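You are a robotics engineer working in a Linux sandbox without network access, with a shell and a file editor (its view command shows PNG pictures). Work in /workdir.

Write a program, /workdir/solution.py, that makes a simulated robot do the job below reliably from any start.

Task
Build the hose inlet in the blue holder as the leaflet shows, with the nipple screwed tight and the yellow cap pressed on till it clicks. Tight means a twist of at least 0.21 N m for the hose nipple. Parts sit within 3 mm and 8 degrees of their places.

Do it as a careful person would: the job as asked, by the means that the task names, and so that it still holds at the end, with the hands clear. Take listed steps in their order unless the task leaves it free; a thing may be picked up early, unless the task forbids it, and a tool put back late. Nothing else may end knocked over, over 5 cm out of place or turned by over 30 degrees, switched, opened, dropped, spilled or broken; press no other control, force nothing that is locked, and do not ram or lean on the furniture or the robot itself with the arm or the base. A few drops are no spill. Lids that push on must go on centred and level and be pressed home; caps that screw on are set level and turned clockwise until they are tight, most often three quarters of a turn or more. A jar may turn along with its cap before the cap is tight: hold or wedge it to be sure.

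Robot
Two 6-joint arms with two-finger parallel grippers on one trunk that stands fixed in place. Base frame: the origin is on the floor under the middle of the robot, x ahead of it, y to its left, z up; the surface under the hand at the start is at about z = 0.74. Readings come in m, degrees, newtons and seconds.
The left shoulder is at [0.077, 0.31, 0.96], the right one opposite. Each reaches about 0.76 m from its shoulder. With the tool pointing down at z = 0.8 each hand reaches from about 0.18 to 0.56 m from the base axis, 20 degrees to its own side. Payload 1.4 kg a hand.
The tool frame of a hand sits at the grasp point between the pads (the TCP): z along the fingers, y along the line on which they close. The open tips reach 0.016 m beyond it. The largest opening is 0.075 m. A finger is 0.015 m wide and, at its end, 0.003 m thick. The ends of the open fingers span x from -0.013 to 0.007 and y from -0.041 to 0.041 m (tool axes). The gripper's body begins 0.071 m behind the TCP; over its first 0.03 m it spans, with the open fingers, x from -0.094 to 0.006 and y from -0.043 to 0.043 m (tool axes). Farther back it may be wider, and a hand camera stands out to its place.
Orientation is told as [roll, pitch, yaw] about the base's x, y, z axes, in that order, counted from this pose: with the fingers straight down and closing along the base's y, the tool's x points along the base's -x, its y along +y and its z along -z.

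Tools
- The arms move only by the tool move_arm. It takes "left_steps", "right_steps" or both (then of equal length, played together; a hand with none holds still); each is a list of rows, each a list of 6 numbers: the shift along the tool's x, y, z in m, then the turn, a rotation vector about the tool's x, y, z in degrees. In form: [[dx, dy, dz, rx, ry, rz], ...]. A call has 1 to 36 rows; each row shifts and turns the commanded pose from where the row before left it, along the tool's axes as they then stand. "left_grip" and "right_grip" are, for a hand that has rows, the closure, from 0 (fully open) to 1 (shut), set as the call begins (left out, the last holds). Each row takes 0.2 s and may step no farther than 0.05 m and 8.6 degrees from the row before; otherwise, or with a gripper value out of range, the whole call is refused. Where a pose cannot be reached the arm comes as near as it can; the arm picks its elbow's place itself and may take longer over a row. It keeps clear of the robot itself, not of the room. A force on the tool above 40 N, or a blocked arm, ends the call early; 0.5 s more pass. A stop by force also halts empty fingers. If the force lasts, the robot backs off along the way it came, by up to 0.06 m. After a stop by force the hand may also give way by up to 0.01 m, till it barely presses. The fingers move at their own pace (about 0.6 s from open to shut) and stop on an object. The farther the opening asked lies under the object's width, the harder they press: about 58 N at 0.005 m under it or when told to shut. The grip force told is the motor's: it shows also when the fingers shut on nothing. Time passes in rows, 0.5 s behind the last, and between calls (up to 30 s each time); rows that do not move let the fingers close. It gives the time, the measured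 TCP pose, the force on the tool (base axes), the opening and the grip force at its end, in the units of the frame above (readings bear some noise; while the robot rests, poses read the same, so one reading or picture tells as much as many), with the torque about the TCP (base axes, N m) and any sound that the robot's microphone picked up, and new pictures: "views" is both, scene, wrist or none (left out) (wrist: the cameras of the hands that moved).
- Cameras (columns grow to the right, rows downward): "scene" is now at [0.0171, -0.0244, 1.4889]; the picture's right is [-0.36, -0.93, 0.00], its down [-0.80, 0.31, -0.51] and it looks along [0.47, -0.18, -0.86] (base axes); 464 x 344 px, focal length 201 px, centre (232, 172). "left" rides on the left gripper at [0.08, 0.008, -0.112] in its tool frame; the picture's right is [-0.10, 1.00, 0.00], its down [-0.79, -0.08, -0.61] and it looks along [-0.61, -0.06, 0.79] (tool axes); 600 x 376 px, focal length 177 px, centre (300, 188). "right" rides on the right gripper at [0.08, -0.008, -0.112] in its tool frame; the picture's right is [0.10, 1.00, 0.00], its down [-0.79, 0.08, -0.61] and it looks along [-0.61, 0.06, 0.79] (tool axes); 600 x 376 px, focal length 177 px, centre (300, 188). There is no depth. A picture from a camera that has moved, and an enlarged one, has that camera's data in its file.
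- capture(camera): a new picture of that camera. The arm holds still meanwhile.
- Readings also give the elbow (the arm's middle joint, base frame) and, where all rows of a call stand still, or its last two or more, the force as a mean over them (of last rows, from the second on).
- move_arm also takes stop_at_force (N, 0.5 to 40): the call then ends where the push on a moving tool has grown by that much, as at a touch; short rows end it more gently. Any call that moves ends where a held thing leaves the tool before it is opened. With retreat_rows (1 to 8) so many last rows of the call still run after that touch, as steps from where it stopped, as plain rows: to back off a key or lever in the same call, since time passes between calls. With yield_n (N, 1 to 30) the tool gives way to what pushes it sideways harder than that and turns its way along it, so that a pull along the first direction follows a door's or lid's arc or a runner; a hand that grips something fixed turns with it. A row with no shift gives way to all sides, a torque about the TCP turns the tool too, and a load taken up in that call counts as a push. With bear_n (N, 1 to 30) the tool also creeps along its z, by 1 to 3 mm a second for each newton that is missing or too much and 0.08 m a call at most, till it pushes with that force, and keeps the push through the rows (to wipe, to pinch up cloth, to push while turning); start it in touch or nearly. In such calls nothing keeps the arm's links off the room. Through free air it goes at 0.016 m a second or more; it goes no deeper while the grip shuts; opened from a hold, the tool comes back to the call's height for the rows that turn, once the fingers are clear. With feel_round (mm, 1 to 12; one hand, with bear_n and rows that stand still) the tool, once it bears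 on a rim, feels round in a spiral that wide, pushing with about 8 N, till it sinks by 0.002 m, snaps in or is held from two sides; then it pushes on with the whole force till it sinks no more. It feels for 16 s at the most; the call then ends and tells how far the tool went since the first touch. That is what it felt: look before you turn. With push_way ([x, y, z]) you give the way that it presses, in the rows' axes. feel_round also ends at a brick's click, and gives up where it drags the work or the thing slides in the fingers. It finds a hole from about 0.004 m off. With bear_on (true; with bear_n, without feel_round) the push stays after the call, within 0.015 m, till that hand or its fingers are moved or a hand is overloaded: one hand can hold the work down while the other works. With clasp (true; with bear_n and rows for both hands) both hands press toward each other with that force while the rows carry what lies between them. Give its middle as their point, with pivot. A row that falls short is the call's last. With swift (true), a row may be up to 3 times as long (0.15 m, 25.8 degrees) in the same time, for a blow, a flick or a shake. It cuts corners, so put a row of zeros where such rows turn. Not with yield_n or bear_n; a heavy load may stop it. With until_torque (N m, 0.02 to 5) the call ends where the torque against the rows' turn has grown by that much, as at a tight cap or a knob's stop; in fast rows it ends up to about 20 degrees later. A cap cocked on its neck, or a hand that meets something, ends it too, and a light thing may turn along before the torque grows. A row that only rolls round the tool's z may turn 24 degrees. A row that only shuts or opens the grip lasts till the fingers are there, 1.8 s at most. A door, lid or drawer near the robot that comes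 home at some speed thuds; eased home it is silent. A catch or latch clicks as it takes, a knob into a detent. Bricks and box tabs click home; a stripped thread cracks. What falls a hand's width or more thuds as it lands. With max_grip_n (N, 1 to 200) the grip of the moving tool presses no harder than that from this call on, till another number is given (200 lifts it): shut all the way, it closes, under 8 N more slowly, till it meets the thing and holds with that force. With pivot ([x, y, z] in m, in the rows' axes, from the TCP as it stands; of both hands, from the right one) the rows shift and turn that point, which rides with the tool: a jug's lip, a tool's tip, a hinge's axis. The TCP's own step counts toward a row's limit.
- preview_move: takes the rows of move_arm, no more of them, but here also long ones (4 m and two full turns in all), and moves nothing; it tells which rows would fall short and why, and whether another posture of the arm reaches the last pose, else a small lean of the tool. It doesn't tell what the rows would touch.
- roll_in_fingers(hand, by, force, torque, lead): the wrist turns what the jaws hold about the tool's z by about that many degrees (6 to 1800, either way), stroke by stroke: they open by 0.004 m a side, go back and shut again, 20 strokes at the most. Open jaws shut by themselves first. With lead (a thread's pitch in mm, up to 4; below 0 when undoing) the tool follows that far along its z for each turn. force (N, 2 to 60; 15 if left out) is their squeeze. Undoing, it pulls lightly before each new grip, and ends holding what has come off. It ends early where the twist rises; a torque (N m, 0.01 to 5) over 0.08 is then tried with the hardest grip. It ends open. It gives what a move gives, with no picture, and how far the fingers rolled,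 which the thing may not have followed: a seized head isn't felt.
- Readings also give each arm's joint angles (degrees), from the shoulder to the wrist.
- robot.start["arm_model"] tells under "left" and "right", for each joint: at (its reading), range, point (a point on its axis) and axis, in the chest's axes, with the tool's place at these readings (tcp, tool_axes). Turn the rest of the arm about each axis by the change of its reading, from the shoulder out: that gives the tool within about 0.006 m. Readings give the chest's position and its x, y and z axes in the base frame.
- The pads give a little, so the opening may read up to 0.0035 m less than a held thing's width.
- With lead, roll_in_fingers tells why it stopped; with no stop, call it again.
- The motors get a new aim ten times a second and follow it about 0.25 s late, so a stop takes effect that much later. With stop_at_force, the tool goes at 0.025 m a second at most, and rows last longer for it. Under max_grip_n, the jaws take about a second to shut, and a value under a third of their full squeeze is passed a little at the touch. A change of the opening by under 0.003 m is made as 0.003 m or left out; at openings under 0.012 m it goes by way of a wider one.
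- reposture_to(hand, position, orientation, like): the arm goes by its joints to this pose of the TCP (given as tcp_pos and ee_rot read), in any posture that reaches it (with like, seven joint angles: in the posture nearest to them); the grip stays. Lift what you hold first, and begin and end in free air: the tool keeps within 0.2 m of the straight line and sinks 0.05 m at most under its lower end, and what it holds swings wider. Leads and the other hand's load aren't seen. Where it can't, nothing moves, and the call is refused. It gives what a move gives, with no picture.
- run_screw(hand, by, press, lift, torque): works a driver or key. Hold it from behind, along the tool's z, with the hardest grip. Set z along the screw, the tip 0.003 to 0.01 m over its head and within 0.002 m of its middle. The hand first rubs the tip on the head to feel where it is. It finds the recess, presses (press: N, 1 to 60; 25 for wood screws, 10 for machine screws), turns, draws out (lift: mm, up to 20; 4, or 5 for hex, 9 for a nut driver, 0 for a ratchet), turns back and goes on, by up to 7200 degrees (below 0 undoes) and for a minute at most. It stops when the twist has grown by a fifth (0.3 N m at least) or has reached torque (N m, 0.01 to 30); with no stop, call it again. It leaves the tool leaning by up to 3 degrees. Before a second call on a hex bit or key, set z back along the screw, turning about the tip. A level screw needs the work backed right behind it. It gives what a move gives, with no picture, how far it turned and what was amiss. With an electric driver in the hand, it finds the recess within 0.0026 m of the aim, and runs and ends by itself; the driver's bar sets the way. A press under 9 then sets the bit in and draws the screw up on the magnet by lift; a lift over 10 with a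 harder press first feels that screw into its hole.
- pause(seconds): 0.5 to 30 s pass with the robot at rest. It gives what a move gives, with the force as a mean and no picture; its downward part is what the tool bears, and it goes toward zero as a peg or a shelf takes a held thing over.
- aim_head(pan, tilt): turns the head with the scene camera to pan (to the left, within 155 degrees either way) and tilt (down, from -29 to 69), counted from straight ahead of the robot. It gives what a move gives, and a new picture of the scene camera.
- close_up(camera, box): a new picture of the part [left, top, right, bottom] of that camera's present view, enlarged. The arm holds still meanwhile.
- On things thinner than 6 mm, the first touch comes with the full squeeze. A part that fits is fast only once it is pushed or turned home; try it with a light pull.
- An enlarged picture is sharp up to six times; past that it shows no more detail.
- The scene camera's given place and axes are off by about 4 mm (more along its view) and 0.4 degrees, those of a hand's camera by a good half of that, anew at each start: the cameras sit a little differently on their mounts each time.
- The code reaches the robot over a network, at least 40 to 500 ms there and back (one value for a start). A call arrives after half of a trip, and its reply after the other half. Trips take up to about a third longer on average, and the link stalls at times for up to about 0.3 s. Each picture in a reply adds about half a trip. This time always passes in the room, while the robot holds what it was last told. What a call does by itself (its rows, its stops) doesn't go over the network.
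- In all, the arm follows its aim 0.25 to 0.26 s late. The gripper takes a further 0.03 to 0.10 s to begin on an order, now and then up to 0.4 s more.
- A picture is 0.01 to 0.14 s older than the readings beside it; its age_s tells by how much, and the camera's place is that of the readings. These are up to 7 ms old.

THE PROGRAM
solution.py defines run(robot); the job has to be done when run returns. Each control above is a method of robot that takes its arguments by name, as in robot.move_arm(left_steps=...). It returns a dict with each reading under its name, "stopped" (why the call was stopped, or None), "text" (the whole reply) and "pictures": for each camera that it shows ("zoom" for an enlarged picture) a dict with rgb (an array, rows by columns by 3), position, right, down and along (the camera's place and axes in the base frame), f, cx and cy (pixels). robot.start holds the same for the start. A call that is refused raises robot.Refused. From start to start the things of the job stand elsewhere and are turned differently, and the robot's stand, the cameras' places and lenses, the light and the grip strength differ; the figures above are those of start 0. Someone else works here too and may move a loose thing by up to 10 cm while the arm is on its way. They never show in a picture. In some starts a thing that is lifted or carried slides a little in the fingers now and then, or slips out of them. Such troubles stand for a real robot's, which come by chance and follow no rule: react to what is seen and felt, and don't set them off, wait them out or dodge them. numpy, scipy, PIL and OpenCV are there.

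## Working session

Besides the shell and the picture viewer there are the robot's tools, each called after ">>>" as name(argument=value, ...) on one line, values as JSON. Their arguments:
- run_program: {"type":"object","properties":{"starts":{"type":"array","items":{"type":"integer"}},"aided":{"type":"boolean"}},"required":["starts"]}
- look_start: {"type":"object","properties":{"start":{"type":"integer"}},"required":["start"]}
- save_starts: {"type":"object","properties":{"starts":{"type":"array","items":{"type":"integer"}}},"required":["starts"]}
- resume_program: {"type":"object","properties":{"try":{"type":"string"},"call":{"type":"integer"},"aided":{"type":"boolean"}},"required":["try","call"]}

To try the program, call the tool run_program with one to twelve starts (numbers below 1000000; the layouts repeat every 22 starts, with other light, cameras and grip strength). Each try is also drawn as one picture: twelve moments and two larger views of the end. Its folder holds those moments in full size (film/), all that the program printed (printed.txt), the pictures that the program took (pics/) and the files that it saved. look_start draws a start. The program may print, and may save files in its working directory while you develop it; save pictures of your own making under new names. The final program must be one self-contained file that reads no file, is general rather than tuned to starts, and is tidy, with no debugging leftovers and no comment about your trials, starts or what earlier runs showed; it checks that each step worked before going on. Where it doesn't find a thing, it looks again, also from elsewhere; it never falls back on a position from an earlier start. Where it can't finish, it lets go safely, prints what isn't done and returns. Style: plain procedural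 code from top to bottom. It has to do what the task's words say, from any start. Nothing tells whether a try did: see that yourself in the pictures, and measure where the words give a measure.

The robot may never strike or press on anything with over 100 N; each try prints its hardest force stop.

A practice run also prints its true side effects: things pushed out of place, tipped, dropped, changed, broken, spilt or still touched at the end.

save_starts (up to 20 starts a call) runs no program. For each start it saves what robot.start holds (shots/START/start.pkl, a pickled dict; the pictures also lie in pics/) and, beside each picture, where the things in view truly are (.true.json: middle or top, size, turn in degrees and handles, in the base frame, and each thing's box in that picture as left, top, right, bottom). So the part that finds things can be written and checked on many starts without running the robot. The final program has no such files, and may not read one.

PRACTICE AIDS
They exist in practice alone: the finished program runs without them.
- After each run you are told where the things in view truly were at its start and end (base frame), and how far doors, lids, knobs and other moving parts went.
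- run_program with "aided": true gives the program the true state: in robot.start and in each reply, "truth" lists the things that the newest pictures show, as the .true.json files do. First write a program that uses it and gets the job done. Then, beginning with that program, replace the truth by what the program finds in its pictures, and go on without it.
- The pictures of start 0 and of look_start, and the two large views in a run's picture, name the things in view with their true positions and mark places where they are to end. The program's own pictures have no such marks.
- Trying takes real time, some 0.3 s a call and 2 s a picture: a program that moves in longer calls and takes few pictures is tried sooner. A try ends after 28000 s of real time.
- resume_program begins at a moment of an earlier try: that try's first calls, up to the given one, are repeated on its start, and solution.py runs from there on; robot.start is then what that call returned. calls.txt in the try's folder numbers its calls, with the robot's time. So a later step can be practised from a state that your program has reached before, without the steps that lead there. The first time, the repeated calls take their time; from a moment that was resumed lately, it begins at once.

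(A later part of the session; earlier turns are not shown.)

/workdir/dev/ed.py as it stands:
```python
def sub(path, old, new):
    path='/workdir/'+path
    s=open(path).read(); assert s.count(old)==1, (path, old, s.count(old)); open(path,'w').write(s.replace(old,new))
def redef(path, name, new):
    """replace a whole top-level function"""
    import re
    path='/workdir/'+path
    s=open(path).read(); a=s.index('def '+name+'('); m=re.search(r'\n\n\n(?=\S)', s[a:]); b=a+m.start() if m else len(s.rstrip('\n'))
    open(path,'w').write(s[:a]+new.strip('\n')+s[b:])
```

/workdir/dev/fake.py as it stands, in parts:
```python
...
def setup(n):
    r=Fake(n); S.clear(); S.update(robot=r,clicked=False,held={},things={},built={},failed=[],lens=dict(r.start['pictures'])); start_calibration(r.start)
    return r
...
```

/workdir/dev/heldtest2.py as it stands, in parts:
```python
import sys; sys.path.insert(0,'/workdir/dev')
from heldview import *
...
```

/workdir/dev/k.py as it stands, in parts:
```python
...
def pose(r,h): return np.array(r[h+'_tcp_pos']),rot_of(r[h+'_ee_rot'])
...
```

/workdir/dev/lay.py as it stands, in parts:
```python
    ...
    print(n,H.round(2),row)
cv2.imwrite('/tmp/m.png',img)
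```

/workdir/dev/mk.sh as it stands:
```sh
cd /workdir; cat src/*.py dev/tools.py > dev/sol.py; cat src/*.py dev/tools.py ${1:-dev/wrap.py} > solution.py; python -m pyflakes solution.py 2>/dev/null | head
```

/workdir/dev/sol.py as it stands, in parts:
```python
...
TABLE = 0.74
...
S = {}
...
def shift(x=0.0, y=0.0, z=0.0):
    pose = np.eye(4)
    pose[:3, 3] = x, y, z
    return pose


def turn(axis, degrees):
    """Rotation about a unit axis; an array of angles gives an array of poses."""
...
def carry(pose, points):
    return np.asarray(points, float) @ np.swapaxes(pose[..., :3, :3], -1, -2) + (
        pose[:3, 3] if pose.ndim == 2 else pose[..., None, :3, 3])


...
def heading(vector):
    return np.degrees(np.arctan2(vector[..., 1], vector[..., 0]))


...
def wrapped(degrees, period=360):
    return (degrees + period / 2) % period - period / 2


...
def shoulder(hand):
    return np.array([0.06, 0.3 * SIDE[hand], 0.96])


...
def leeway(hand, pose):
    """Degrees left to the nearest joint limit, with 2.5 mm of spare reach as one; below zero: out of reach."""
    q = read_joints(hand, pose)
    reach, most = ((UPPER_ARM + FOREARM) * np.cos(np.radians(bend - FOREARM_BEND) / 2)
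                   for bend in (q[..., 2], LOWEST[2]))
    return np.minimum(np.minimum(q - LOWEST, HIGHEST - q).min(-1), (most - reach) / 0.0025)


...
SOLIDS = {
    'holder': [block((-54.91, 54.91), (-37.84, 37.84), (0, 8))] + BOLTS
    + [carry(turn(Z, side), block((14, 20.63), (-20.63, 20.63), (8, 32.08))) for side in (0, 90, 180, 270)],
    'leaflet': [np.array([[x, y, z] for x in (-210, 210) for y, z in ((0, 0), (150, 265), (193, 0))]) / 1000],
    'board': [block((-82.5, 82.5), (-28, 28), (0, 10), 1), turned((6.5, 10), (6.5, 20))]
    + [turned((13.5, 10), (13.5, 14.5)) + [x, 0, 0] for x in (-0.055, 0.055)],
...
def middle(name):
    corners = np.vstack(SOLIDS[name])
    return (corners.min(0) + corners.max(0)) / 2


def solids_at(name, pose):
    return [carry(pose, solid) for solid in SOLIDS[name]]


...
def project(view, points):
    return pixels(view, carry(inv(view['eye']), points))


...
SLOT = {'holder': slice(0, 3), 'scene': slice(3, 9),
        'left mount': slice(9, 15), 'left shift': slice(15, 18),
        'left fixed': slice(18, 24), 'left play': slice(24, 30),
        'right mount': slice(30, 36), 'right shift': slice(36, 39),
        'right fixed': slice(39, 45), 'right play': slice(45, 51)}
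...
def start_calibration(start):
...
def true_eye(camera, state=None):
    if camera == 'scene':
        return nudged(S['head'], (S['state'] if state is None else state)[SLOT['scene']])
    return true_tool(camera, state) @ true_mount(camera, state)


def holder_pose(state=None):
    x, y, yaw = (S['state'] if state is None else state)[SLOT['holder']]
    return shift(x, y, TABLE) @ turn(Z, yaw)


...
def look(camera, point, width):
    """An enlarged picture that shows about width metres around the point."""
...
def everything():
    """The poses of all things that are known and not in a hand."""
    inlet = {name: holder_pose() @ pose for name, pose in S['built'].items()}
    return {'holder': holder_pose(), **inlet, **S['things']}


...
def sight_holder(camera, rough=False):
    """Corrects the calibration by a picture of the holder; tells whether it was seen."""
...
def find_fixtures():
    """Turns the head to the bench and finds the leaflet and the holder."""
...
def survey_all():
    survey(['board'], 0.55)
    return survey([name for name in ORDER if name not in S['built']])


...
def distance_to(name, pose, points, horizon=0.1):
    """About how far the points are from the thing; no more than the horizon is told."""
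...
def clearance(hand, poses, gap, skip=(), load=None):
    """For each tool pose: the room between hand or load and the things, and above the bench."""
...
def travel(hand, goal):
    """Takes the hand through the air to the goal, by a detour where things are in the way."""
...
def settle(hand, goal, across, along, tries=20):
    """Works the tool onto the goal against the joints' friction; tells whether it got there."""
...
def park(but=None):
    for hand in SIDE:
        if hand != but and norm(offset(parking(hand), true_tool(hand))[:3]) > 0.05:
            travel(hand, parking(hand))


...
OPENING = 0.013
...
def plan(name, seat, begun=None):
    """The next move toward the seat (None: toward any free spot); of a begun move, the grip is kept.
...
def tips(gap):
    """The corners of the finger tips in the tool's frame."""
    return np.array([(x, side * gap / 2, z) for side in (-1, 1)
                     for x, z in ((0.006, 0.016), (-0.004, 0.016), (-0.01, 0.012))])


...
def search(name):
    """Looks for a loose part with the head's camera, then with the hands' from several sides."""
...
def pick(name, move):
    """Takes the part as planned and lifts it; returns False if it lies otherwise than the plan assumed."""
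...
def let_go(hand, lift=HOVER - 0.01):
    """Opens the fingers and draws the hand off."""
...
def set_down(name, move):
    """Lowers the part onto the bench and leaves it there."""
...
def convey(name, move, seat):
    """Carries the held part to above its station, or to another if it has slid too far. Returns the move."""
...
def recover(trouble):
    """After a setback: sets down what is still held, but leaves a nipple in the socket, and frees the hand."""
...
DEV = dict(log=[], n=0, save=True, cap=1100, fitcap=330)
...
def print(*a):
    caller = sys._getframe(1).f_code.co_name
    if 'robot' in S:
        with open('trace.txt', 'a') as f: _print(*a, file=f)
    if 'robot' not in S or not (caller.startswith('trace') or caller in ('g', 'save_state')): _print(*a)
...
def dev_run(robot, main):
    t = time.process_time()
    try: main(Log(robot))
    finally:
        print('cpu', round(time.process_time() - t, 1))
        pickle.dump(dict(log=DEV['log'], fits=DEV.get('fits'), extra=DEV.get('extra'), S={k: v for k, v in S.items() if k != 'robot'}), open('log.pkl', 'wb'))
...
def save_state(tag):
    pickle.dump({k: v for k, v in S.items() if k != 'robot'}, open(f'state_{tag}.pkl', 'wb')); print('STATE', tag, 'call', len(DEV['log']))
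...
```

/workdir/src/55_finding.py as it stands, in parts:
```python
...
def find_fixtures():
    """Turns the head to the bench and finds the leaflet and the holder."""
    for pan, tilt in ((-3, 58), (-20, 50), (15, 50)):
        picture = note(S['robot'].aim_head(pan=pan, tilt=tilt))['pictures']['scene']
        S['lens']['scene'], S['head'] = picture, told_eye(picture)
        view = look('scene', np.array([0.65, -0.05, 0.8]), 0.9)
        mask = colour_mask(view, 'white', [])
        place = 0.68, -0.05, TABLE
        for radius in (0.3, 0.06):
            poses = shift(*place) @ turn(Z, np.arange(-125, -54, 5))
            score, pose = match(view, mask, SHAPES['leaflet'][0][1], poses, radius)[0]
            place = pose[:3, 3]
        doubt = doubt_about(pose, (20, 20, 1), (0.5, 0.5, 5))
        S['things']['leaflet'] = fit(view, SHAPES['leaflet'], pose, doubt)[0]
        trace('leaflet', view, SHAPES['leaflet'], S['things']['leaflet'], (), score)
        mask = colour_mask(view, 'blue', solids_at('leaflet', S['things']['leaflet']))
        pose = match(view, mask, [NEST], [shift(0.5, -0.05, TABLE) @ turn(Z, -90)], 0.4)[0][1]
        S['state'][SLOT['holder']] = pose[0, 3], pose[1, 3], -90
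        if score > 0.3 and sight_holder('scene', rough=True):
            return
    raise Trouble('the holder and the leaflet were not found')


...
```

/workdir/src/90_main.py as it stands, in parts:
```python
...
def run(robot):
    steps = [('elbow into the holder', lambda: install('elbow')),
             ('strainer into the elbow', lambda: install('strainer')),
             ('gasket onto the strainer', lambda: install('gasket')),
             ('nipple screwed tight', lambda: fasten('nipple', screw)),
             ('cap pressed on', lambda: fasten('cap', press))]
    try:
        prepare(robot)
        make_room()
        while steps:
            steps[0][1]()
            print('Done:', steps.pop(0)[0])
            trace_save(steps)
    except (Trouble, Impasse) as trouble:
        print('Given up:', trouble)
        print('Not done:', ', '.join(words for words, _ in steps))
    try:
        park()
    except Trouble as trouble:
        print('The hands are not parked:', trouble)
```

```bash
cd /workdir && cat src/40_vision.py && sed -n 60,100p src/10_geometry.py
```

```text
# ---------------------------------------------------------------- fitting outlines to pictures

# How far, in pixels, edges are looked for in the successive rounds of a fit.
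WIDE, MEDIUM, NARROW = (24, 16, 10, 6, 4, 3), (12, 8, 5, 3, 3), (5, 4, 3, 3)


def pixels(view, points):
    """Pixel places of points given in the camera's frame."""
    return np.array([view['cx'], view['cy']]) + view['f'] * points[..., :2] / np.maximum(points[..., 2:], 1e-3)


def project(view, points):
    return pixels(view, carry(inv(view['eye']), points))


def on_plane(view, uv, height):
    flat = (np.asarray(uv, float) - [view['cx'], view['cy']]) / view['f']
    rays = np.concatenate([flat, np.ones_like(flat[..., :1])], -1) @ view['eye'][:3, :3].T
    origin = view['eye'][:3, 3]
    return origin + rays * (height - origin[2]) / np.minimum(rays[..., 2:], -1e-3)


def tone(colour, rgb):
    """How much the pixels look like that colour rather than like its surroundings."""
    r, g, b = np.moveaxis(np.log(rgb + np.float32(10)), -1, 0)
    if colour == 'yellow':
        return np.clip(r - b, -0.3, 0.7)
    if colour == 'blue':
        return 1.5 * np.clip(b - (r + g) / 2, 0.15, 0.8)
    if colour == 'red':
        return np.clip(np.minimum(r - g, r - 2 * g + b), 0.0, 0.7)
    if colour == 'grey':
        return -1.5 * np.clip(g - r, 0.0, 0.5)
    if colour == 'white':
        return np.minimum(r, b)
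    if colour == 'black':
        return -np.clip(g - r, 0.1, 0.5) - 0.5 * g
    if colour == 'dark':
        return -0.7 * np.maximum(r, np.maximum(g, b))
    return 0.23 * (r + g + b)


def hull(uv):
    corners = cv2.convexHull(uv.astype(np.float32), returnPoints=False).ravel()
    sides = np.roll(uv[corners], -1, 0) - uv[corners]
    lengths = np.maximum(norm(sides, axis=1), 1e-9)
    return corners, lengths, np.c_[sides[:, 1], -sides[:, 0]] / lengths[:, None]


def bounds(uv):
    """The half planes that enclose the points, as rows (normal, distance)."""
    corners, lengths, normals = hull(uv)
    return np.c_[normals, -(uv[corners] * normals).sum(1)][lengths > 0.05]


def beyond(planes, uv):
    return (uv @ planes[:, :2].T + planes[:, 2]).max(1) if len(planes) else np.full(len(uv), np.inf)


def is_flat(solids):
    return np.ptp(solids[0][:, 2]) < 1e-4


def faces_away(view, solids, pose):
    """A flat patch shows only from well above."""
    eye = carry(inv(pose), view['eye'][:3, 3]) - solids[0].mean(0)
    return is_flat(solids) and eye[2] < 0.3 * norm(eye)


def outline(view, shape, pose, covers):
    """For each patch, points along its visible outline: (colour, points, pixels, normals)."""
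    size = np.array(view['rgb'].shape[1::-1])
    to_eye = inv(view['eye']) @ pose
    covers = [(solid[:, 2].max(), norm(solid.mean(0) - view['eye'][:3, 3]), bounds(project(view, solid)))
              for solid in covers]
    for colour, solids, fronts in shape:
        if faces_away(view, solids, pose):
            continue
        flats = [pixels(view, carry(to_eye, solid)) for solid in solids]
        own = [bounds(uv) for uv in flats]
        # A flat patch lies within its thing, so that what is below or behind it does not blur its outline.
        lowest, farthest = carry(pose, solids[0])[:, 2].min(), norm(carry(to_eye, solids[0]), axis=1).max()
        hiding = [planes for top, distance, planes in covers
                  if not is_flat(solids) or top > lowest + 0.002 and distance < farthest + 0.008]
        hiding += [bounds(pixels(view, carry(to_eye, solid))) for solid in fronts]
        for solid, uv, planes in zip(solids, flats, own):
            corners, lengths, normals = hull(uv)
            ends = np.cumsum(lengths)
            along = np.arange(1.0, min(ends[-1], 4000), np.clip(ends[-1] / 80, 2, 4))
            side = np.searchsorted(ends, along)
            back = ((ends[side] - along) / lengths[side])[:, None]
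            points = solid[corners[side]] * back + solid[np.roll(corners, -1)[side]] * (1 - back)
            places, normals = pixels(view, carry(to_eye, points)), normals[side]
            keep = ((places > 3) & (places < size - 3)).all(1)
            for other in own:
                if other is not planes:
                    keep &= beyond(other, places + 1.5 * normals) > 1
            for other in hiding:
                keep &= beyond(other, places) > 3
            if keep.any():
                yield colour, points[keep], places[keep], normals[keep]


def find_edges(image, colour, places, normals, reach):
    """Along each normal: where the colour ends, to a fraction of a pixel, and how clearly."""
    steps = np.arange(-reach - 4, reach + 5, dtype=float)
    profile = 0
    for aside in (-1.3, 0, 1.3):
        line = places + aside * normals[:, ::-1] * [-1, 1] - 0.5
        line = (line[:, None] + steps[:, None] * normals[:, None]).astype(np.float32)
        profile = profile + cv2.remap(image, line, None, cv2.INTER_LINEAR, borderMode=cv2.BORDER_REPLICATE) / 3
    level = np.log(profile + 10) if colour == 'any' else tone(colour, profile)
    drop = (level[:, 2:-6] + level[:, 3:-5] - level[:, 5:-3] - level[:, 6:-2]) / 2
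    if colour == 'any':
        drop = np.minimum(abs(drop).max(2), 0.3)
    best = np.argmax(drop * (1 - 0.4 * (steps[4:-4] / reach) ** 2), 1)
    rows = np.arange(len(places))
    window = profile[rows[:, None], best[:, None] + np.arange(1, 8)]
    contrast = window[:, -2:].mean(1) - window[:, :2].mean(1)
    slope = np.maximum(np.einsum('ijk,ik->ij', np.diff(window, axis=1), contrast), 0) ** 2 + 1e-9
    distance = steps[4:-4][best] + slope @ np.arange(-2.5, 3) / slope.sum(1)
    return distance, np.clip((drop[rows, best] - 0.08) / 0.15, 0, 1)


def doubt_about(pose, millimetres, degrees, frame=None):
    """The covariance of a pose that may be shifted along and turned about the axes of a frame."""
    frame = shift(*pose[:3, 3]) if frame is None else frame
    axes = frame[:3, :3]
    root = np.block([[axes, np.cross(axes.T, pose[:3, 3] - frame[:3, 3]).T], [np.zeros((3, 3)), axes]])
    root = root * spread(np.array(millimetres), np.array(degrees))
    return root @ root.T


def fit(view, shape, guess, doubt, covers=(), reaches=MEDIUM):
    """Fits the shape's pose to the picture's edges. doubt is the guess's covariance.

    Returns the pose, the share of the outline that lies on edges, and the information matrix.
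    """
    image = view['rgb'].astype(np.float32)
    to_eye = inv(view['eye'])
    prior = inv(doubt)
    pose = guess
    for reach in reaches:
        found = [(points, places, normals, *find_edges(image, colour, places, normals, reach))
                 for colour, points, places, normals in outline(view, shape, pose, covers)]
        if sum(len(patch[0]) for patch in found) < 12:
            return guess, 0.0, prior
        points, places, normals, distance, clear = map(np.concatenate, zip(*found))
        edge = (places * normals).sum(1) + distance
        for scale in (reach / 2, reach / 3, reach / 5):
            placed = carry(pose, points)
            seen = carry(to_eye, placed)
            miss = edge - (pixels(view, seen) * normals).sum(1)
            slope = np.c_[normals, -(normals * seen[:, :2]).sum(1) / seen[:, 2]]
            slope = slope * view['f'] / seen[:, 2:] @ to_eye[:3, :3]
            slope = np.c_[slope, np.cross(placed - pose[:3, 3], slope)]
            weight = clear / (1 + (miss / scale) ** 2) ** 2 / (2 * scale) ** 2
            information = slope.T @ (slope * weight[:, None])
            pull = slope.T @ (weight * miss) - prior @ offset(pose, guess)
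            pose = nudged(pose, np.linalg.solve(information + prior, pull))
    return pose, float(np.mean(clear * (abs(miss) < 1.5))), information


def paint(size, flats):
    picture = np.zeros(size, np.uint8)
    for uv in flats:
        corners = cv2.convexHull(np.clip(uv - 0.5, -3000, 3000).astype(np.float32))
        cv2.fillConvexPoly(picture, np.round(corners * 8).astype(np.int32), 1, shift=3)
    return picture


def colour_mask(view, colour, covers):
    """1 where the picture has the colour, 0 where it has not, and between them where it is covered."""
    low, high = {'yellow': (0.1, 0.45), 'blue': (0.45, 0.8), 'red': (0.2, 0.4), 'grey': (-0.55, -0.3),
                 'white': (0.6, 0.9), 'dark': (0.5, 0.8)}[colour]
    level = tone(colour, view['rgb'])
    if colour in ('white', 'dark'):
        level -= np.median(level[tone('grey', view['rgb']) <= np.percentile(tone('grey', view['rgb']), 20)])
    mask = np.clip((level - low) / (high - low), 0, 1)
    return np.where(paint(mask.shape, [project(view, solid) for solid in covers]), np.float32(0.4), mask)


def match(view, mask, solids, poses, radius, level=True):
    """Slides the silhouette of each pose over the mask by up to radius, keeping its height or its distance.

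    Returns (score, pose) pairs, best first; 1 means all of that colour inside and none around.
    """
    corners = np.vstack(solids)
    depth = carry(inv(view['eye']) @ poses[0], corners.mean(0))[2]
    scale = min(1.0, 45 * depth / (view['f'] * norm(np.ptp(corners, axis=0))))
    mask = cv2.resize(mask, None, fx=scale, fy=scale, interpolation=cv2.INTER_AREA)
    slide, half = int(min(radius * view['f'] / depth, 600) * scale) + 1, 50
    results = []
    for pose in poses:
        centre = carry(pose, corners.mean(0))
        anchor = project(view, centre) * scale
        inside = paint((2 * half, 2 * half), [project(view, carry(pose, solid)) * scale - anchor + half
                                              for solid in solids])
        around = cv2.dilate(inside, np.ones((7, 7), np.uint8)) - cv2.dilate(inside, np.ones((3, 3), np.uint8))
        kernel = (inside / max(inside.sum(), 1) - around / max(around.sum(), 1)).astype(np.float32)
        window = cv2.warpAffine(mask, np.c_[np.eye(2), half + slide - anchor], (2 * (half + slide),) * 2)
        _, score, _, place = cv2.minMaxLoc(cv2.matchTemplate(window, kernel, cv2.TM_CCORR))
        uv = (anchor + place - slide) / scale
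        if level:
            move = on_plane(view, uv, centre[2]) - centre
        else:
            move = view['eye'][:3, :2] @ (uv - anchor / scale) * depth / view['f']
        results.append((score, shift(*move) @ pose))
    return sorted(results, key=lambda result: -result[0])


    moved = shift(*(pose[:3, 3] + change[:3]))
    moved[:3, :3] = cv2.Rodrigues(np.asarray(change[3:], float))[0] @ pose[:3, :3]
    return moved


def offset(pose, origin):
    """The change that nudges origin to pose."""
    rotation = Rotation.from_matrix(pose[:3, :3] @ origin[:3, :3].T)
    return np.r_[pose[:3, 3] - origin[:3, 3], rotation.as_rotvec()]


def spread(millimetres, degrees):
    return np.r_[np.ones(3) * millimetres / 1000, np.radians(np.ones(3) * degrees)]


def heading(vector):
    return np.degrees(np.arctan2(vector[..., 1], vector[..., 0]))


def angle_between(a, b):
    return np.degrees(np.arccos(np.clip(a @ b / norm(a) / norm(b), -1, 1)))


def wrapped(degrees, period=360):
    return (degrees + period / 2) % period - period / 2


DOWN = turn(Y, 180)


def hand_pose(position, yaw, tilt=0.0):
    """Fingers down, then tilted so that they point away from the hand's camera."""
    return shift(*position) @ turn(Z, yaw) @ turn(Y, -tilt) @ DOWN
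```

```bash
cd /workdir && cat > dev/yawtest.py <<'EOF'
import sys; sys.path.insert(0,'dev')
from fake import *
for n in range(0,20,2):
    r=setup(n); Q=[]
    sol.trace=lambda what,view,shape,pose,covers,q,change=None: Q.append((what,q,heading(pose[:3,0])))
    find_fixtures(); H=S['state'][:3].copy(); line=f'{n} {H[2]:.1f}: '
    for d in (7,-7,15,-15,25,-25,40,90,180):
        S['state'][:]=0; start_calibration(r.start); S['state'][:3]=H+[0.003,-0.003,d]
        sight_holder('scene',rough=True); line+=f'{d}:{Q[-1][1]:.2f}/{wrapped(Q[-1][2]-H[2],360):.0f}  '
    print(line)
EOF
python dev/yawtest.py
```

```text
0 -89.7: 7:0.85/0  -7:0.85/-0  15:0.85/0  -15:0.87/-0  25:0.46/7  -25:0.17/-20  40:0.12/38  90:0.34/89  180:0.84/180  
2 -90.2: 7:0.96/-0  -7:0.96/-0  15:0.96/-0  -15:0.96/-0  25:0.83/1  -25:0.28/-11  40:0.12/40  90:0.24/90  180:0.92/180  
4 -90.1: 7:0.97/0  -7:0.97/0  15:0.97/0  -15:0.97/-0  25:0.80/3  -25:0.58/-5  40:0.11/40  90:0.31/90  180:0.93/-180  
6 -89.9: 7:0.85/0  -7:0.82/-0  15:0.85/0  -15:0.81/-0  25:0.22/19  -25:0.22/-18  40:0.14/39  90:0.36/89  180:0.79/180  
8 -89.9: 7:0.81/0  -7:0.80/-0  15:0.85/0  -15:0.81/-0  25:0.21/17  -25:0.21/-20  40:0.13/40  90:0.36/90  180:0.82/180  
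10 -89.6: 7:0.85/0  -7:0.86/0  15:0.85/0  -15:0.88/-0  25:0.17/17  -25:0.25/-17  40:0.13/39  90:0.31/89  180:0.76/-180  
12 -89.8: 7:0.82/0  -7:0.81/0  15:0.82/0  -15:0.80/-0  25:0.18/18  -25:0.47/-9  40:0.14/38  90:0.30/89  180:0.74/-180  
14 -90.0: 7:0.96/0  -7:0.96/-0  15:0.95/0  -15:0.96/-0  25:0.83/3  -25:0.98/-0  40:0.13/40  90:0.29/90  180:0.91/-180  
16 -89.4: 7:0.82/0  -7:0.83/-0  15:0.82/0  -15:0.82/-0  25:0.16/19  -25:0.25/-16  40:0.14/39  90:0.34/89  180:0.75/-180  
18 -89.3: 7:0.80/0  -7:0.81/-0  15:0.80/0  -15:0.79/-0  25:0.21/19  -25:0.22/-19  40:0.13/41  90:0.33/89  180:0.73/-180  
```

```bash
cd /workdir && cat > /tmp/e.py <<'EOF'
import sys; sys.path.insert(0,'/workdir/dev')
from ed import *
sub('src/55_finding.py','''        S['state'][SLOT['holder']] = pose[0, 3], pose[1, 3], -90
        if score > 0.3 and sight_holder('scene', rough=True):
            return
''','''        for yaw in (-90, -65, -115, -40, -140):
            S['state'][SLOT['holder']] = pose[0, 3], pose[1, 3], yaw
            if score > 0.3 and sight_holder('scene', rough=True):
                return
''')
sub('src/90_main.py','''    except (Trouble, Impasse) as trouble:
        print('Given up''','''    except (Trouble, Impasse, robot.Refused) as trouble:
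        print('Given up''')
EOF
python /tmp/e.py && sh dev/mk.sh && cat > dev/leaf.py <<'EOF'
import sys; sys.path.insert(0,'dev')
from fake import *
ims=[]
for n in range(20):
    r=setup(n); sol.trace=lambda *a,**k: None
    find_fixtures(); p=r.D['pic']
    view=dict(f=p['f']*6,cx=p['cx']*6,cy=p['cy']*6,eye=true_eye('scene'))
    c=project(view,carry(S['things']['leaflet'],SOLIDS['leaflet'][0][[0,3,4,1]])).astype(np.float32)
    H=cv2.getPerspectiveTransform(c,np.float32([[0,280],[396,280],[396,0],[0,0]]))
    im=cv2.warpPerspective(r.D['M'],H,(396,280),flags=cv2.INTER_AREA); cv2.putText(im,str(n),(4,270),0,0.6,(255,0,0),2); ims.append(im)
cv2.imwrite('/tmp/m.png',np.vstack([np.hstack(ims[k:k+4]) for k in range(0,20,4)])[...,::-1])
EOF
python dev/leaf.py
```

```text
(no output)
```

View /tmp/m.png

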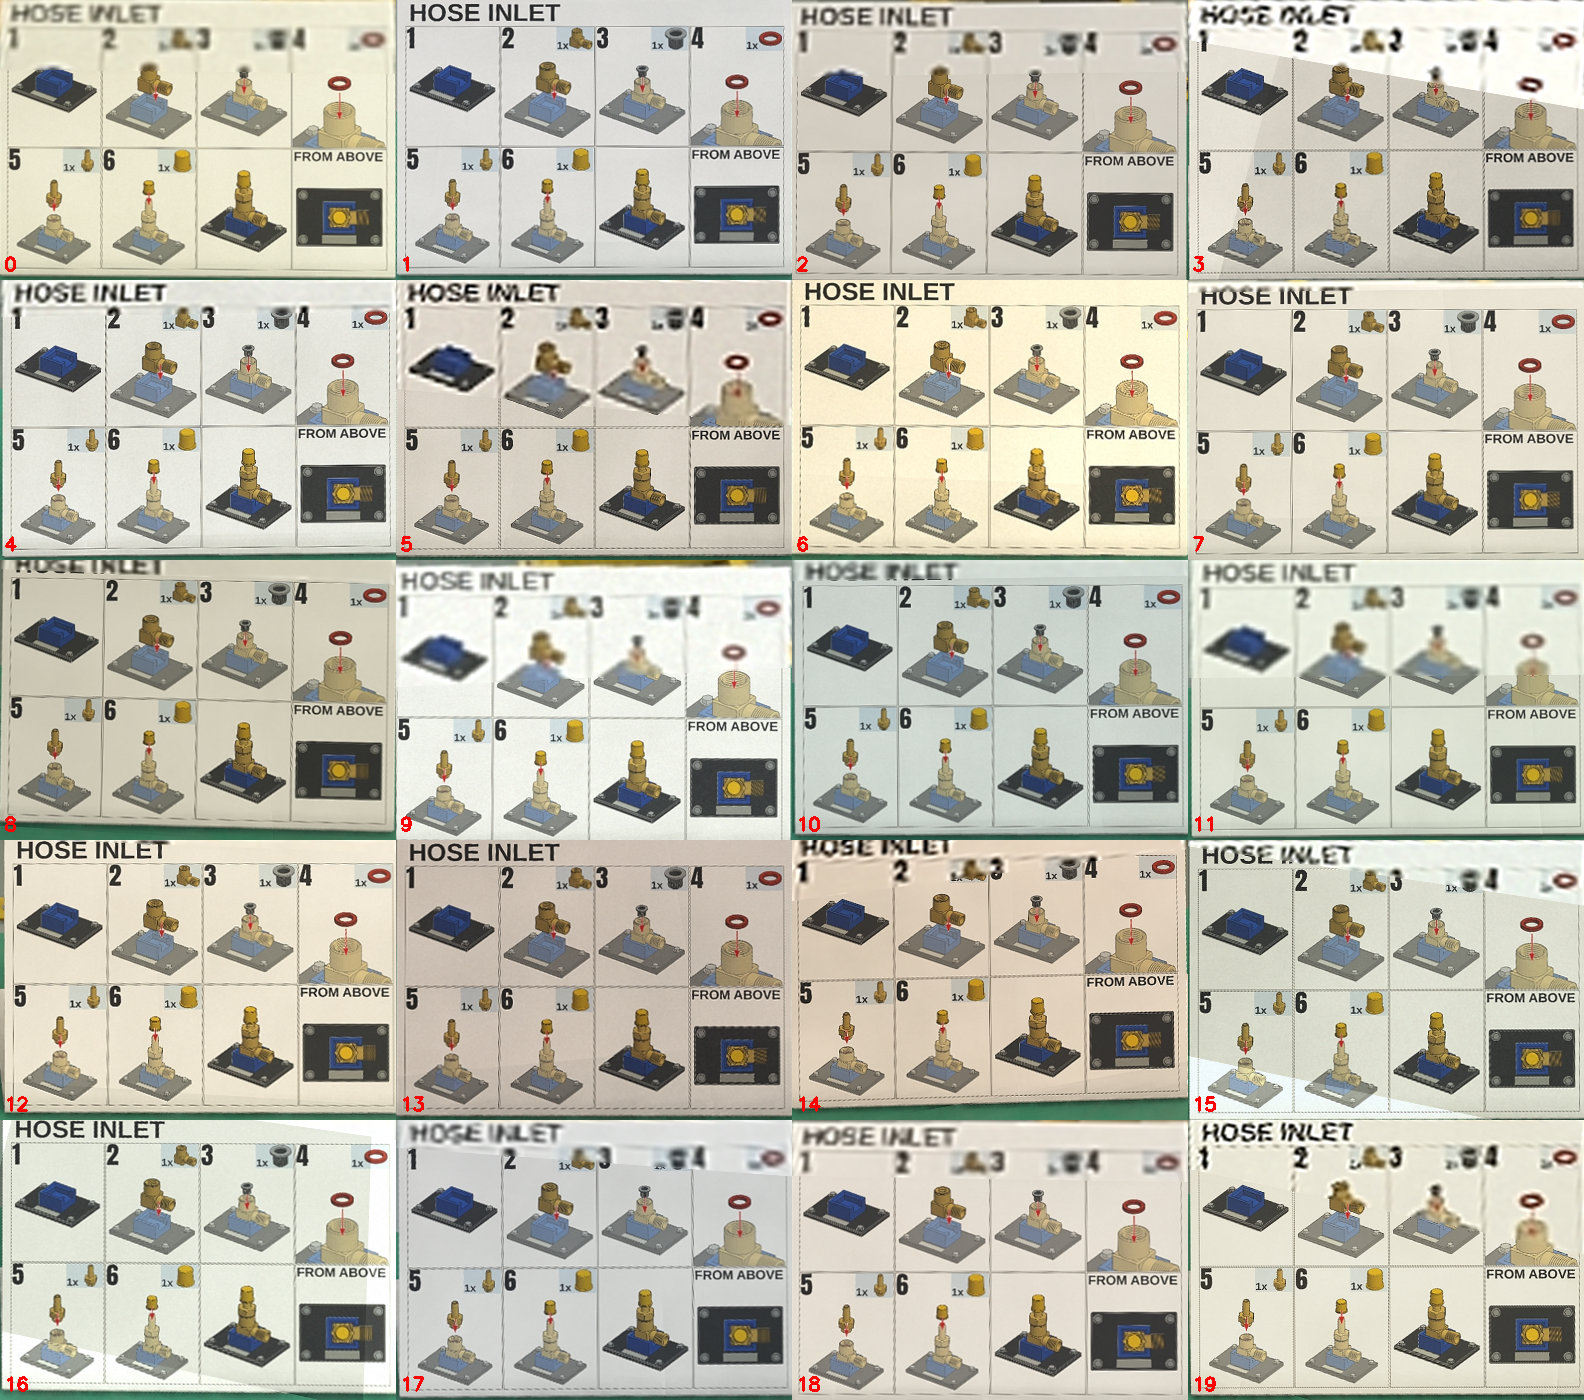

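```bash
cd /workdir && for f in dev/exp2[0-3].py dev/exp3[01].py; do echo "== $f"; head -30 $f; done; ls runs | cut -c1-3 | uniq -c | tail -22 | tr '\n' ' '
```

```text
== dev/exp20.py
def rest(robot):
    resume(robot, '035_start0/state_0.pkl')
    S['width'] = 0
    height = SOCKET_HEIGHT - depth_of('nipple') + NIPPLE_LENGTH - depth_of('cap') + 0.021
    print('depths', depth_of('nipple'), depth_of('cap'))
    hand, grip, _ = inlet_grip(height, TIP, 0, SPINS)
    approach(hand, grip, 0)
    for top in (4, 8, 14, 22, 30):
        settle(hand, shift(z=0.012) @ as_it_leans(grip), 0.002, 0.002)
        sight_holder(hand); sight_fitted(hand, 'cap')
        settle(hand, shift(z=0.004) @ floor() @ grip, 0.001, 0.002)
        tool = floor() @ grip
        lead = offset(S['aim'][hand], S['read'][hand]) * [1, 1, 0, 0, 0, 0]
        for force in [f for f in (0, 2, 4, 6, 8, 11, 14, 18, 22, 25, 28, 30) if f <= top]:
            command = pressing(hand, tool, force)
            reply = play(hand, straight(S['aim'][hand], nudged(command, lead), 0.004))
            astray = offset(true_tool(hand), tool) - BENDING * offset(command, pressing(hand, tool, 0))
            trace_press(hand, force, astray)
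            lead[:2] -= 0.4 * astray[:2]
        sight_holder(hand); sight_fitted(hand, 'cap')
        play(hand, straight(S['aim'][hand], as_read(hand, tool), 0.006))
    rise(hand, 0.03)
    in_place('cap')
    park()
def run(robot):
    dev_run(robot, rest)
== dev/exp21.py
def rest(robot):
    resume(robot, '035_start0/state_0.pkl')
    name = 'cap'
    height, width = HOLDS[name][0][:2]
    S['width'] = width / 1000
    height = (inv(S['built']['elbow']) @ S['built'][name])[2, 3] + height / 1000
    hand, grip, _ = inlet_grip(height, PAD, S['width'] + OPENING, SPINS)
    approach(hand, grip, S['width'] + OPENING)
    settle(hand, shift(z=0.02) @ as_it_leans(grip), 0.002, 0.002)
    settle(hand, as_it_leans(grip), 0.001, 0.001)
    set_gap(hand, 0, GRIP_FORCE[name])
    settle(hand, shift(z=0.008) @ floor() @ grip, 0.001, 0.001, 8)
    trace_state('pulled', hand, floor() @ grip)
    S['robot'].capture(camera=hand)
    sight_holder(hand)
    sight_inlet(hand)
def run(robot):
    dev_run(robot, rest)
== dev/exp22.py
import sys; sys.path.insert(0,'dev')
from sol import *
import time
d=pickle.load(open('runs/038_start8/log.pkl','rb'))
S.update(pickle.load(open('runs/038_start8/state_4.pkl','rb')))
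f=[f for f in d['fits'] if f['n']==58][0]
name='strainer'
S['things'][name]=levelled(name,f['pose']); print(f['pose'])
grips=grips_for(name)
def show(pose, skip=[name]):
  for hand in SIDE:
    c,t=grip_costs(hand,name,alike(name,pose),grips,skip)
    print('  ',hand,[(g[2],round(float(np.degrees(np.arctan2(-g[0][2,0],-g[0][2,2])))),round(float(x),1)) for g,x in zip(grips,c) if np.isfinite(x)])
show(S['things'][name])
spot=free_spots(name)[0]
for pose in resting(name,LEANS[name][2],spot,SPINS[::4]): print(spot); show(pose)
t=time.time(); plan(name, entry(name)@shift(z=-0.008)); print(time.time()-t)
== dev/exp23.py
import sys, glob; sys.path.insert(0,'dev')
from sol import *
A=[];B=[];D=[]
for run in glob.glob('runs/038_*'):
  d=pickle.load(open(f'{run}/log.pkl','rb'))
  for h in SIDE:
    prev=None
    for f in d['fits']:
        if f['view']['camera']!=h or f['what']!='holder' or f['q']<0.85: continue
        r=[l[2] for l in d['log'][:f['call']] if h+'_tcp_pos' in l[2] and l[0]=='move_arm'][-1]
        roll,pitch,yaw=r[h+'_ee_rot']
        read=shift(*r[h+'_tcp_pos'])@turn(Z,yaw)@turn(Y,pitch)@turn(X,roll)@DOWN
        seen=inv(f['view']['eye'])@f['pose']@shift(z=0.06)
        cur=(read, read@d['S']['mount'][h]@seen, told_eye(f['view'])@seen)
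        if prev is not None and 1e-5<norm(offset(read,prev[0])[:3])<0.02 and norm(offset(read,prev[0])[3:])<0.03:
            A.append(offset(cur[1],prev[1])*MMDEG); B.append(offset(cur[2],prev[2])*MMDEG); D.append(norm(offset(read,prev[0])[:3]))
        prev=cur
A,B,D=np.array(A),np.array(B),np.array(D)
for lo,hi in ((0,0.003),(0.003,0.02)):
    m=(D>lo)&(D<hi)
    print(m.sum(),'read',A[m].std(0).round(2),np.median(abs(A[m]),0).round(2),'\n   told',B[m].std(0).round(2),np.median(abs(B[m]),0).round(2))
== dev/exp30.py
def rest(robot):
    resume_at(robot, '040_start39', 3, 363)
    S['things'].pop('gasket')
    S['built']['gasket'] = inv(holder_pose()) @ built('elbow') @ shift(z=SOCKET_HEIGHT - RESTING_DEPTH['gasket'])
    for spin in (-120, 120):
        jog(spin)
        hand = overlook(entry('gasket')[:3, 3], 72, 0.17, 0)
        sight_holder(hand); sight_inlet(hand, 'gasket')
        print(spin, sight_socket(hand, 'gasket'), leans())
    park()
def run(robot):
    dev_run(robot, rest)
== dev/exp31.py


def run(robot):
    def main(robot):
        r = robot.start
        run_, call = ('046_start59', 539) if r['t'] > 900 else ('046_start58', 462)
        resume_at(robot, run_, 1, call)
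        note(robot.pause(seconds=0.5))
        S['things'].pop('cap', None)
        S['built']['cap'] = S['built']['elbow'] @ shift(z=0.0695)
        S['width'] = 0.019
        hand, grip, _ = inlet_grip(0.0695 + 0.014, PAD, 0.032, SPINS)
        approach(hand, grip, 0.032)
        settle(hand, shift(z=0.02) @ as_it_leans(grip), 0.002, 0.002)
        settle(hand, as_it_leans(grip), 0.001, 0.001)
        set_gap(hand, 0, 12)
        settle(hand, shift(z=0.007) @ as_it_leans(grip), 0.001, 0.001, 6)
        trace_state('pulled', hand, as_it_leans(grip))
    dev_run(robot, main)
      1 032       1 033       1 034       4 035       1 036       1 037      12 038      12 039      12 040       1 041       1 042       1 043       1 044      12 045      12 046       1 047       1 048      12 049       1 050      12 051      12 052      12 053 
```

```bash
cd /workdir && cat > dev/scatter.py <<'EOF'
_make_room = make_room
def scatter_one(name, rng):
    for _ in range(4):
        if name not in S['things']: search(name)
        S['move'] = move = plan(name, None)
        if pick(name, move): break
    else: return
    hand = move['hand']; held = S['held'][hand][1]
    H = holder_pose()
    for _ in range(3000):
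        u = rng.uniform([-0.075, -0.058], [0.075, 0.058])
        place = carry(H, [u[0], u[1], 0])
        start = move['tool']
        yaw = heading(place - shoulder(hand)) - heading(start[:3, 3] - shoulder(hand)) + rng.uniform(-70, 70)
        tool = turn(Z, yaw) @ start
        tool = shift(*((place - carry(tool @ held, middle(name))) * [1, 1, 0])) @ tool
        pts = np.vstack(solids_at(name, tool @ held))
        tool = shift(z=TABLE + 0.0105 - min(pts[:, 2].min(), carry(tool, tips(S['width']))[:, 2].min())) @ tool
        pts = np.vstack(solids_at(name, tool @ held))
        flat = pts * [1, 1, 0] + Z * (TABLE + 0.004)
        if distance_to('holder', H, flat).min() > 0: continue
        if min(distance_to(o, p, pts).min() - (0.001 if o == 'holder' else 0.02) for o, p in everything().items()) < 0: continue
        if min(leeway(hand, tool), leeway(hand, shift(z=0.05) @ tool)) < 4: continue
        if clearance(hand, tool[None], S['width'] + OPENING)[0][0] < 0.001: continue
        break
    else:
        print('no place for', name); return set_down(name, convey(name, move, None))
    travel(hand, shift(z=0.05) @ tool)
    settle(hand, tool, 0.002, 0.002)
    let_go(hand)
    S['things'][name] = tool @ held
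    print('SCATTERED', name, (u * 1000).round())
def make_room():
    DEV['cap'], DEV['fitcap'] = 1500, 480
    rng = np.random.default_rng(int(1e4 * S['robot'].start['right_tcp_pos'][0]) + SEED)
    for name in rng.choice(['elbow', 'strainer', 'nipple', 'cap'], 2, replace=False):
        try: scatter_one(str(name), rng)
        except Trouble as t: recover(t)
    park()
    S['things'] = {'leaflet': S['things']['leaflet']}; S['last'] = {}; S['failed'] = []
    survey_all(); survey_all()
    DEV['n'] += 1; cv2.imwrite('scattered.jpg', look('scene', holder_pose()[:3, 3], 0.2)['rgb'][..., ::-1])
    save_state('5')
    _make_room()
SEED = 0
_run = run
def run(robot):
    dev_run(robot, _run)
    sys.stdout.flush()
EOF
cat dev/wrap.py; sh dev/mk.sh dev/scatter.py
```

```text
_run = run
def run(robot):
    dev_run(robot, _run)
    sys.stdout.flush()
```

>>> run_program(starts=[1,2,5,6,7,9,11,13,14,19])

```text
start 1: the program ran to its end; ended at 1141 s after 621 calls; force stops 0; side effects: none; picture: runs/054_start1/film.png
truly, at the start (base frame, m): inlet elbow middle [0.436, -0.133, 0.761], turned 6.0 degrees; fibre gasket middle [0.453, 0.225, 0.761], turned -93.0 degrees; hose nipple middle [0.592, 0.094, 0.753], turned 118.0 degrees; dust cap middle [0.329, 0.039, 0.75], turned -76.0 degrees; inlet parts board middle [0.453, 0.225, 0.751], turned -93.0 degrees
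truly, at the end (base frame, m): inlet elbow middle [0.45, -0.013, 0.781], turned -92.0 degrees; fibre gasket middle [0.45, 0.0, 0.792], turned -129.0 degrees; hose nipple middle [0.45, 0.0, 0.819], turned -51.0 degrees; dust cap middle [0.45, 0.0, 0.838], turned -121.0 degrees
SCATTERED strainer [ 57. -22.]
SCATTERED elbow [ -1. -51.]
Done: elbow into the holder
Done: strainer into the elbow
Done: gasket onto the strainer
The nipple is tightened to about 0.39 N m.
Done: nipple screwed tight
Done: cap pressed on
cpu 134.1

start 2: the program ran to its end; ended at 910 s after 695 calls; force stops 0; side effects: none; picture: runs/054_start2/film.png
truly, at the start (base frame, m): inlet elbow middle [0.512, -0.115, 0.761], turned 78.0 degrees; mesh strainer middle [0.571, -0.092, 0.747], turned 23.0 degrees; fibre gasket middle [0.354, 0.09, 0.761], turned -91.0 degrees; hose nipple middle [0.574, 0.178, 0.753], turned 48.0 degrees; dust cap middle [0.6, -0.017, 0.75], turned -152.0 degrees; inlet parts board middle [0.354, 0.09, 0.751], turned -91.0 degrees
truly, at the end (base frame, m): inlet elbow middle [0.45, -0.013, 0.781], turned -92.0 degrees; mesh strainer middle [0.45, 0.0, 0.783], turned 24.0 degrees; fibre gasket middle [0.45, 0.0, 0.792], turned 154.0 degrees; hose nipple middle [0.45, 0.0, 0.819], turned -96.0 degrees; dust cap middle [0.45, 0.0, 0.838], turned -138.0 degrees
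SCATTERED nipple [-13.  54.]
SCATTERED elbow [68. 11.]
Done: elbow into the holder
Done: strainer into the elbow
Trying again: the gasket slipped from the fingers
Done: gasket onto the strainer
The nipple is tightened to about 0.41 N m.
Done: nipple screwed tight
Done: cap pressed on
cpu 129.3

start 5: the program ran to its end; ended at 1009 s after 649 calls; force stops 0; side effects: none; picture: runs/054_start5/film.png
truly, at the start (base frame, m): inlet elbow middle [0.59, -0.183, 0.761], turned -70.0 degrees; mesh strainer middle [0.487, 0.106, 0.747], turned -26.0 degrees; fibre gasket middle [0.45, 0.22, 0.761], turned -128.0 degrees; hose nipple middle [0.596, -0.06, 0.753], turned -25.0 degrees; dust cap middle [0.47, -0.248, 0.75], turned -108.0 degrees; inlet parts board middle [0.45, 0.22, 0.751], turned -128.0 degrees
truly, at the end (base frame, m): inlet elbow middle [0.5, -0.012, 0.781], turned -92.0 degrees; mesh strainer middle [0.5, 0.0, 0.783], turned 6.0 degrees; fibre gasket middle [0.499, 0.0, 0.792], turned 171.0 degrees; hose nipple middle [0.5, 0.0, 0.819], turned -170.0 degrees; dust cap middle [0.5, 0.0, 0.838], turned -142.0 degrees
SCATTERED nipple [  4. -51.]
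SCATTERED strainer [-62. -11.]
Done: elbow into the holder
Done: strainer into the elbow
Done: gasket onto the strainer
The nipple is tightened to about 0.38 N m.
Done: nipple screwed tight
Done: cap pressed on
cpu 127.5

start 6: the program ran to its end; ended at 946 s after 600 calls; force stops 0; side effects: none; picture: runs/054_start6/film.png
truly, at the start (base frame, m): inlet elbow middle [0.637, -0.389, 0.761], turned 169.0 degrees; mesh strainer middle [0.503, -0.161, 0.747], turned -162.0 degrees; fibre gasket middle [0.488, 0.174, 0.761], turned -100.0 degrees; hose nipple middle [0.377, 0.125, 0.753], turned 109.0 degrees; dust cap middle [0.344, -0.131, 0.75], turned 37.0 degrees; inlet parts board middle [0.488, 0.174, 0.751], turned -100.0 degrees; leaflet middle [0.695, -0.082, 0.873], turned -91.0 degrees
truly, at the end (base frame, m): inlet elbow middle [0.449, -0.063, 0.781], turned -92.0 degrees; mesh strainer middle [0.449, -0.05, 0.783], turned -151.0 degrees; fibre gasket middle [0.45, -0.05, 0.792], turned -135.0 degrees; hose nipple middle [0.45, -0.05, 0.819], turned 53.0 degrees; dust cap middle [0.45, -0.05, 0.838], turned 140.0 degrees
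SCATTERED nipple [-60. -33.]
SCATTERED cap [50. 49.]
Done: elbow into the holder
Done: strainer into the elbow
Done: gasket onto the strainer
The nipple is tightened to about 0.44 N m.
Done: nipple screwed tight
Done: cap pressed on
cpu 111.9

start 7: the program ran to its end; ended at 1257 s after 633 calls; force stops 0; side effects: none; picture: runs/054_start7/film.png
truly, at the start (base frame, m): inlet elbow middle [0.418, -0.336, 0.761], turned -27.0 degrees; mesh strainer middle [0.334, 0.023, 0.747], turned -176.0 degrees; hose nipple middle [0.613, 0.143, 0.753], turned -175.0 degrees; dust cap middle [0.497, -0.269, 0.75], turned 65.0 degrees; leaflet middle [0.695, -0.146, 0.873], turned -94.0 degrees; inlet parts board middle [0.527, 0.132, 0.751], turned -88.0 degrees
truly, at the end (base frame, m): inlet elbow middle [0.499, -0.062, 0.781], turned -93.0 degrees; mesh strainer middle [0.5, -0.049, 0.783], turned 115.0 degrees; hose nipple middle [0.5, -0.05, 0.819], turned 115.0 degrees; dust cap middle [0.438, -0.037, 0.749], turned 91.0 degrees
SCATTERED cap [-15. -46.]
SCATTERED elbow [68. -3.]
Done: elbow into the holder
Done: strainer into the elbow
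Done: gasket onto the strainer
The nipple is tightened to about 0.39 N m.
Done: nipple screwed tight
Trying again: there is no way to take the cap
Trying again: there is no way to take the cap
Trying again: there is no way to take the cap
Trying again: there is no way to take the cap
Trying again: there is no way to take the cap
Trying again: there is no way to take the cap
Trying again: there is no way to take the cap
Trying again: there is no way to take the cap
Trying again: there is no way to take the cap
Trying again: there is no way to take the cap
Trying again: there is no way to take the cap
Trying again: there is no way to take the cap
Trying again: there is no way to take the cap
Trying again: there is no way to take the cap
Trying again: there is no way to take the cap
Trying again: there is no way to take the cap
Given up: the cap could not be put in
Not done: cap pressed on
cpu 272.3

start 9: the program ran to its end; ended at 910 s after 792 calls; force stops 0; side effects: none; picture: runs/054_start9/film.png
truly, at the start (base frame, m): inlet elbow middle [0.552, -0.409, 0.761], turned 50.0 degrees; mesh strainer middle [0.538, 0.152, 0.747], turned -3.0 degrees; fibre gasket middle [0.389, 0.064, 0.761], turned -91.0 degrees; hose nipple middle [0.442, 0.108, 0.753], turned -128.0 degrees; dust cap middle [0.481, -0.151, 0.75], turned 121.0 degrees; inlet parts board middle [0.389, 0.064, 0.751], turned -91.0 degrees
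truly, at the end (base frame, m): inlet elbow middle [0.499, -0.063, 0.781], turned -93.0 degrees; mesh strainer middle [0.501, -0.05, 0.783], turned -38.0 degrees; fibre gasket middle [0.5, -0.05, 0.792], turned -83.0 degrees; hose nipple middle [0.5, -0.05, 0.819], turned 129.0 degrees; dust cap middle [0.5, -0.05, 0.838], turned -39.0 degrees
SCATTERED elbow [66. 12.]
SCATTERED cap [-29. -41.]
Done: elbow into the holder
Done: strainer into the elbow
Done: gasket onto the strainer
The nipple is tightened to about 0.38 N m.
Done: nipple screwed tight
Done: cap pressed on
cpu 117.5

start 11: the program ran to its end; ended at 926 s after 745 calls; force stops 0; side effects: none; picture: runs/054_start11/film.png
truly, at the start (base frame, m): inlet elbow middle [0.655, -0.065, 0.761], turned 28.0 degrees; mesh strainer middle [0.396, -0.119, 0.747], turned -55.0 degrees; fibre gasket middle [0.397, 0.0, 0.761], turned -122.0 degrees; hose nipple middle [0.451, 0.184, 0.753], turned -21.0 degrees; dust cap middle [0.444, -0.211, 0.75], turned -29.0 degrees; inlet parts board middle [0.397, 0.0, 0.751], turned -122.0 degrees
truly, at the end (base frame, m): inlet elbow middle [0.5, -0.113, 0.781], turned -92.0 degrees; mesh strainer middle [0.5, -0.1, 0.783], turned 96.0 degrees; fibre gasket middle [0.501, -0.1, 0.792], turned -69.0 degrees; hose nipple middle [0.5, -0.1, 0.819], turned 101.0 degrees; dust cap middle [0.5, -0.1, 0.838], turned 103.0 degrees
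SCATTERED strainer [-47. -41.]
SCATTERED cap [ 32. -48.]
Done: elbow into the holder
Done: strainer into the elbow
Done: gasket onto the strainer
The nipple is tightened to about 0.42 N m.
Done: nipple screwed tight
Done: cap pressed on
cpu 134.2

start 13: the program ran to its end; ended at 1002 s after 577 calls; force stops 0; side effects: none; picture: runs/054_start13/film.png
truly, at the start (base frame, m): inlet elbow middle [0.368, -0.126, 0.761], turned -156.0 degrees; mesh strainer middle [0.362, -0.068, 0.747], turned -89.0 degrees; fibre gasket middle [0.494, 0.149, 0.761], turned -58.0 degrees; hose nipple middle [0.379, 0.046, 0.753], turned -153.0 degrees; dust cap middle [0.395, -0.212, 0.75], turned 171.0 degrees; inlet parts board middle [0.494, 0.149, 0.751], turned -58.0 degrees; leaflet middle [0.71, -0.134, 0.873], turned -100.0 degrees
truly, at the end (base frame, m): inlet elbow middle [0.449, -0.063, 0.781], turned -93.0 degrees; mesh strainer middle [0.45, -0.05, 0.783], turned -49.0 degrees; hose nipple middle [0.45, -0.05, 0.819], turned -7.0 degrees; dust cap middle [0.45, -0.05, 0.838], turned 114.0 degrees
SCATTERED cap [ 53. -13.]
SCATTERED nipple [54. 44.]
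Done: elbow into the holder
Done: strainer into the elbow
Done: gasket onto the strainer
The nipple is tightened to about 0.43 N m.
Done: nipple screwed tight
Done: cap pressed on
cpu 130.2

start 14: the program ran to its end; ended at 1017 s after 665 calls; force stops 0; side effects: none; picture: runs/054_start14/film.png
truly, at the start (base frame, m): inlet elbow middle [0.47, -0.274, 0.761], turned -81.0 degrees; mesh strainer middle [0.302, 0.078, 0.747], turned 68.0 degrees; fibre gasket middle [0.37, 0.231, 0.761], turned -102.0 degrees; hose nipple middle [0.34, 0.329, 0.752], turned -130.0 degrees; dust cap middle [0.334, -0.088, 0.75], turned 31.0 degrees; inlet parts board middle [0.37, 0.231, 0.751], turned -102.0 degrees
truly, at the end (base frame, m): inlet elbow middle [0.449, 0.037, 0.781], turned -92.0 degrees; mesh strainer middle [0.451, 0.05, 0.783], turned -70.0 degrees; fibre gasket middle [0.45, 0.051, 0.792], turned 110.0 degrees; hose nipple middle [0.45, 0.05, 0.819], turned -9.0 degrees; dust cap middle [0.45, 0.05, 0.838], turned 154.0 degrees; inlet parts board middle [0.37, 0.231, 0.751], turned -103.0 degrees
SCATTERED cap [ 63. -10.]
SCATTERED nipple [-49.  -7.]
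Done: elbow into the holder
Done: strainer into the elbow
Done: gasket onto the strainer
The nipple is tightened to about 0.44 N m.
Done: nipple screwed tight
Trying again: there is no way to take the cap
Done: cap pressed on
cpu 158.0

start 19: the program ran to its end; ended at 1142 s after 606 calls; force stops 0; side effects: none; picture: runs/054_start19/film.png
truly, at the start (base frame, m): inlet elbow middle [0.545, -0.437, 0.761], turned 146.0 degrees; mesh strainer middle [0.402, 0.012, 0.747], turned 90.0 degrees; hose nipple middle [0.386, 0.109, 0.753], turned -106.0 degrees; dust cap middle [0.545, -0.134, 0.75], turned -175.0 degrees
truly, at the end (base frame, m): inlet elbow middle [0.449, -0.113, 0.781], turned -93.0 degrees; mesh strainer middle [0.45, -0.1, 0.783], turned 116.0 degrees; hose nipple middle [0.45, -0.1, 0.819], turned -23.0 degrees; dust cap middle [0.39, -0.113, 0.75], turned -88.0 degrees
SCATTERED nipple [-50. -57.]
SCATTERED cap [ 14. -48.]
Done: elbow into the holder
Done: strainer into the elbow
Done: gasket onto the strainer
The nipple is tightened to about 0.46 N m.
Done: nipple screwed tight
Trying again: there is no way to take the cap
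Trying again: there is no way to take the cap
Trying again: there is no way to take the cap
Trying again: there is no way to take the cap
Trying again: there is no way to take the cap
Trying again: there is no way to take the cap
Trying again: there is no way to take the cap
Trying again: there is no way to take the cap
Trying again: there is no way to take the cap
Trying again: there is no way to take the cap
Trying again: there is no way to take the cap
Trying again: there is no way to take the cap
Trying again: there is no way to take the cap
Trying again: there is no way to take the cap
Trying again: there is no way to take the cap
Trying again: there is no way to take the cap
Given up: the cap could not be put in
Not done: cap pressed on
cpu 282.8
```

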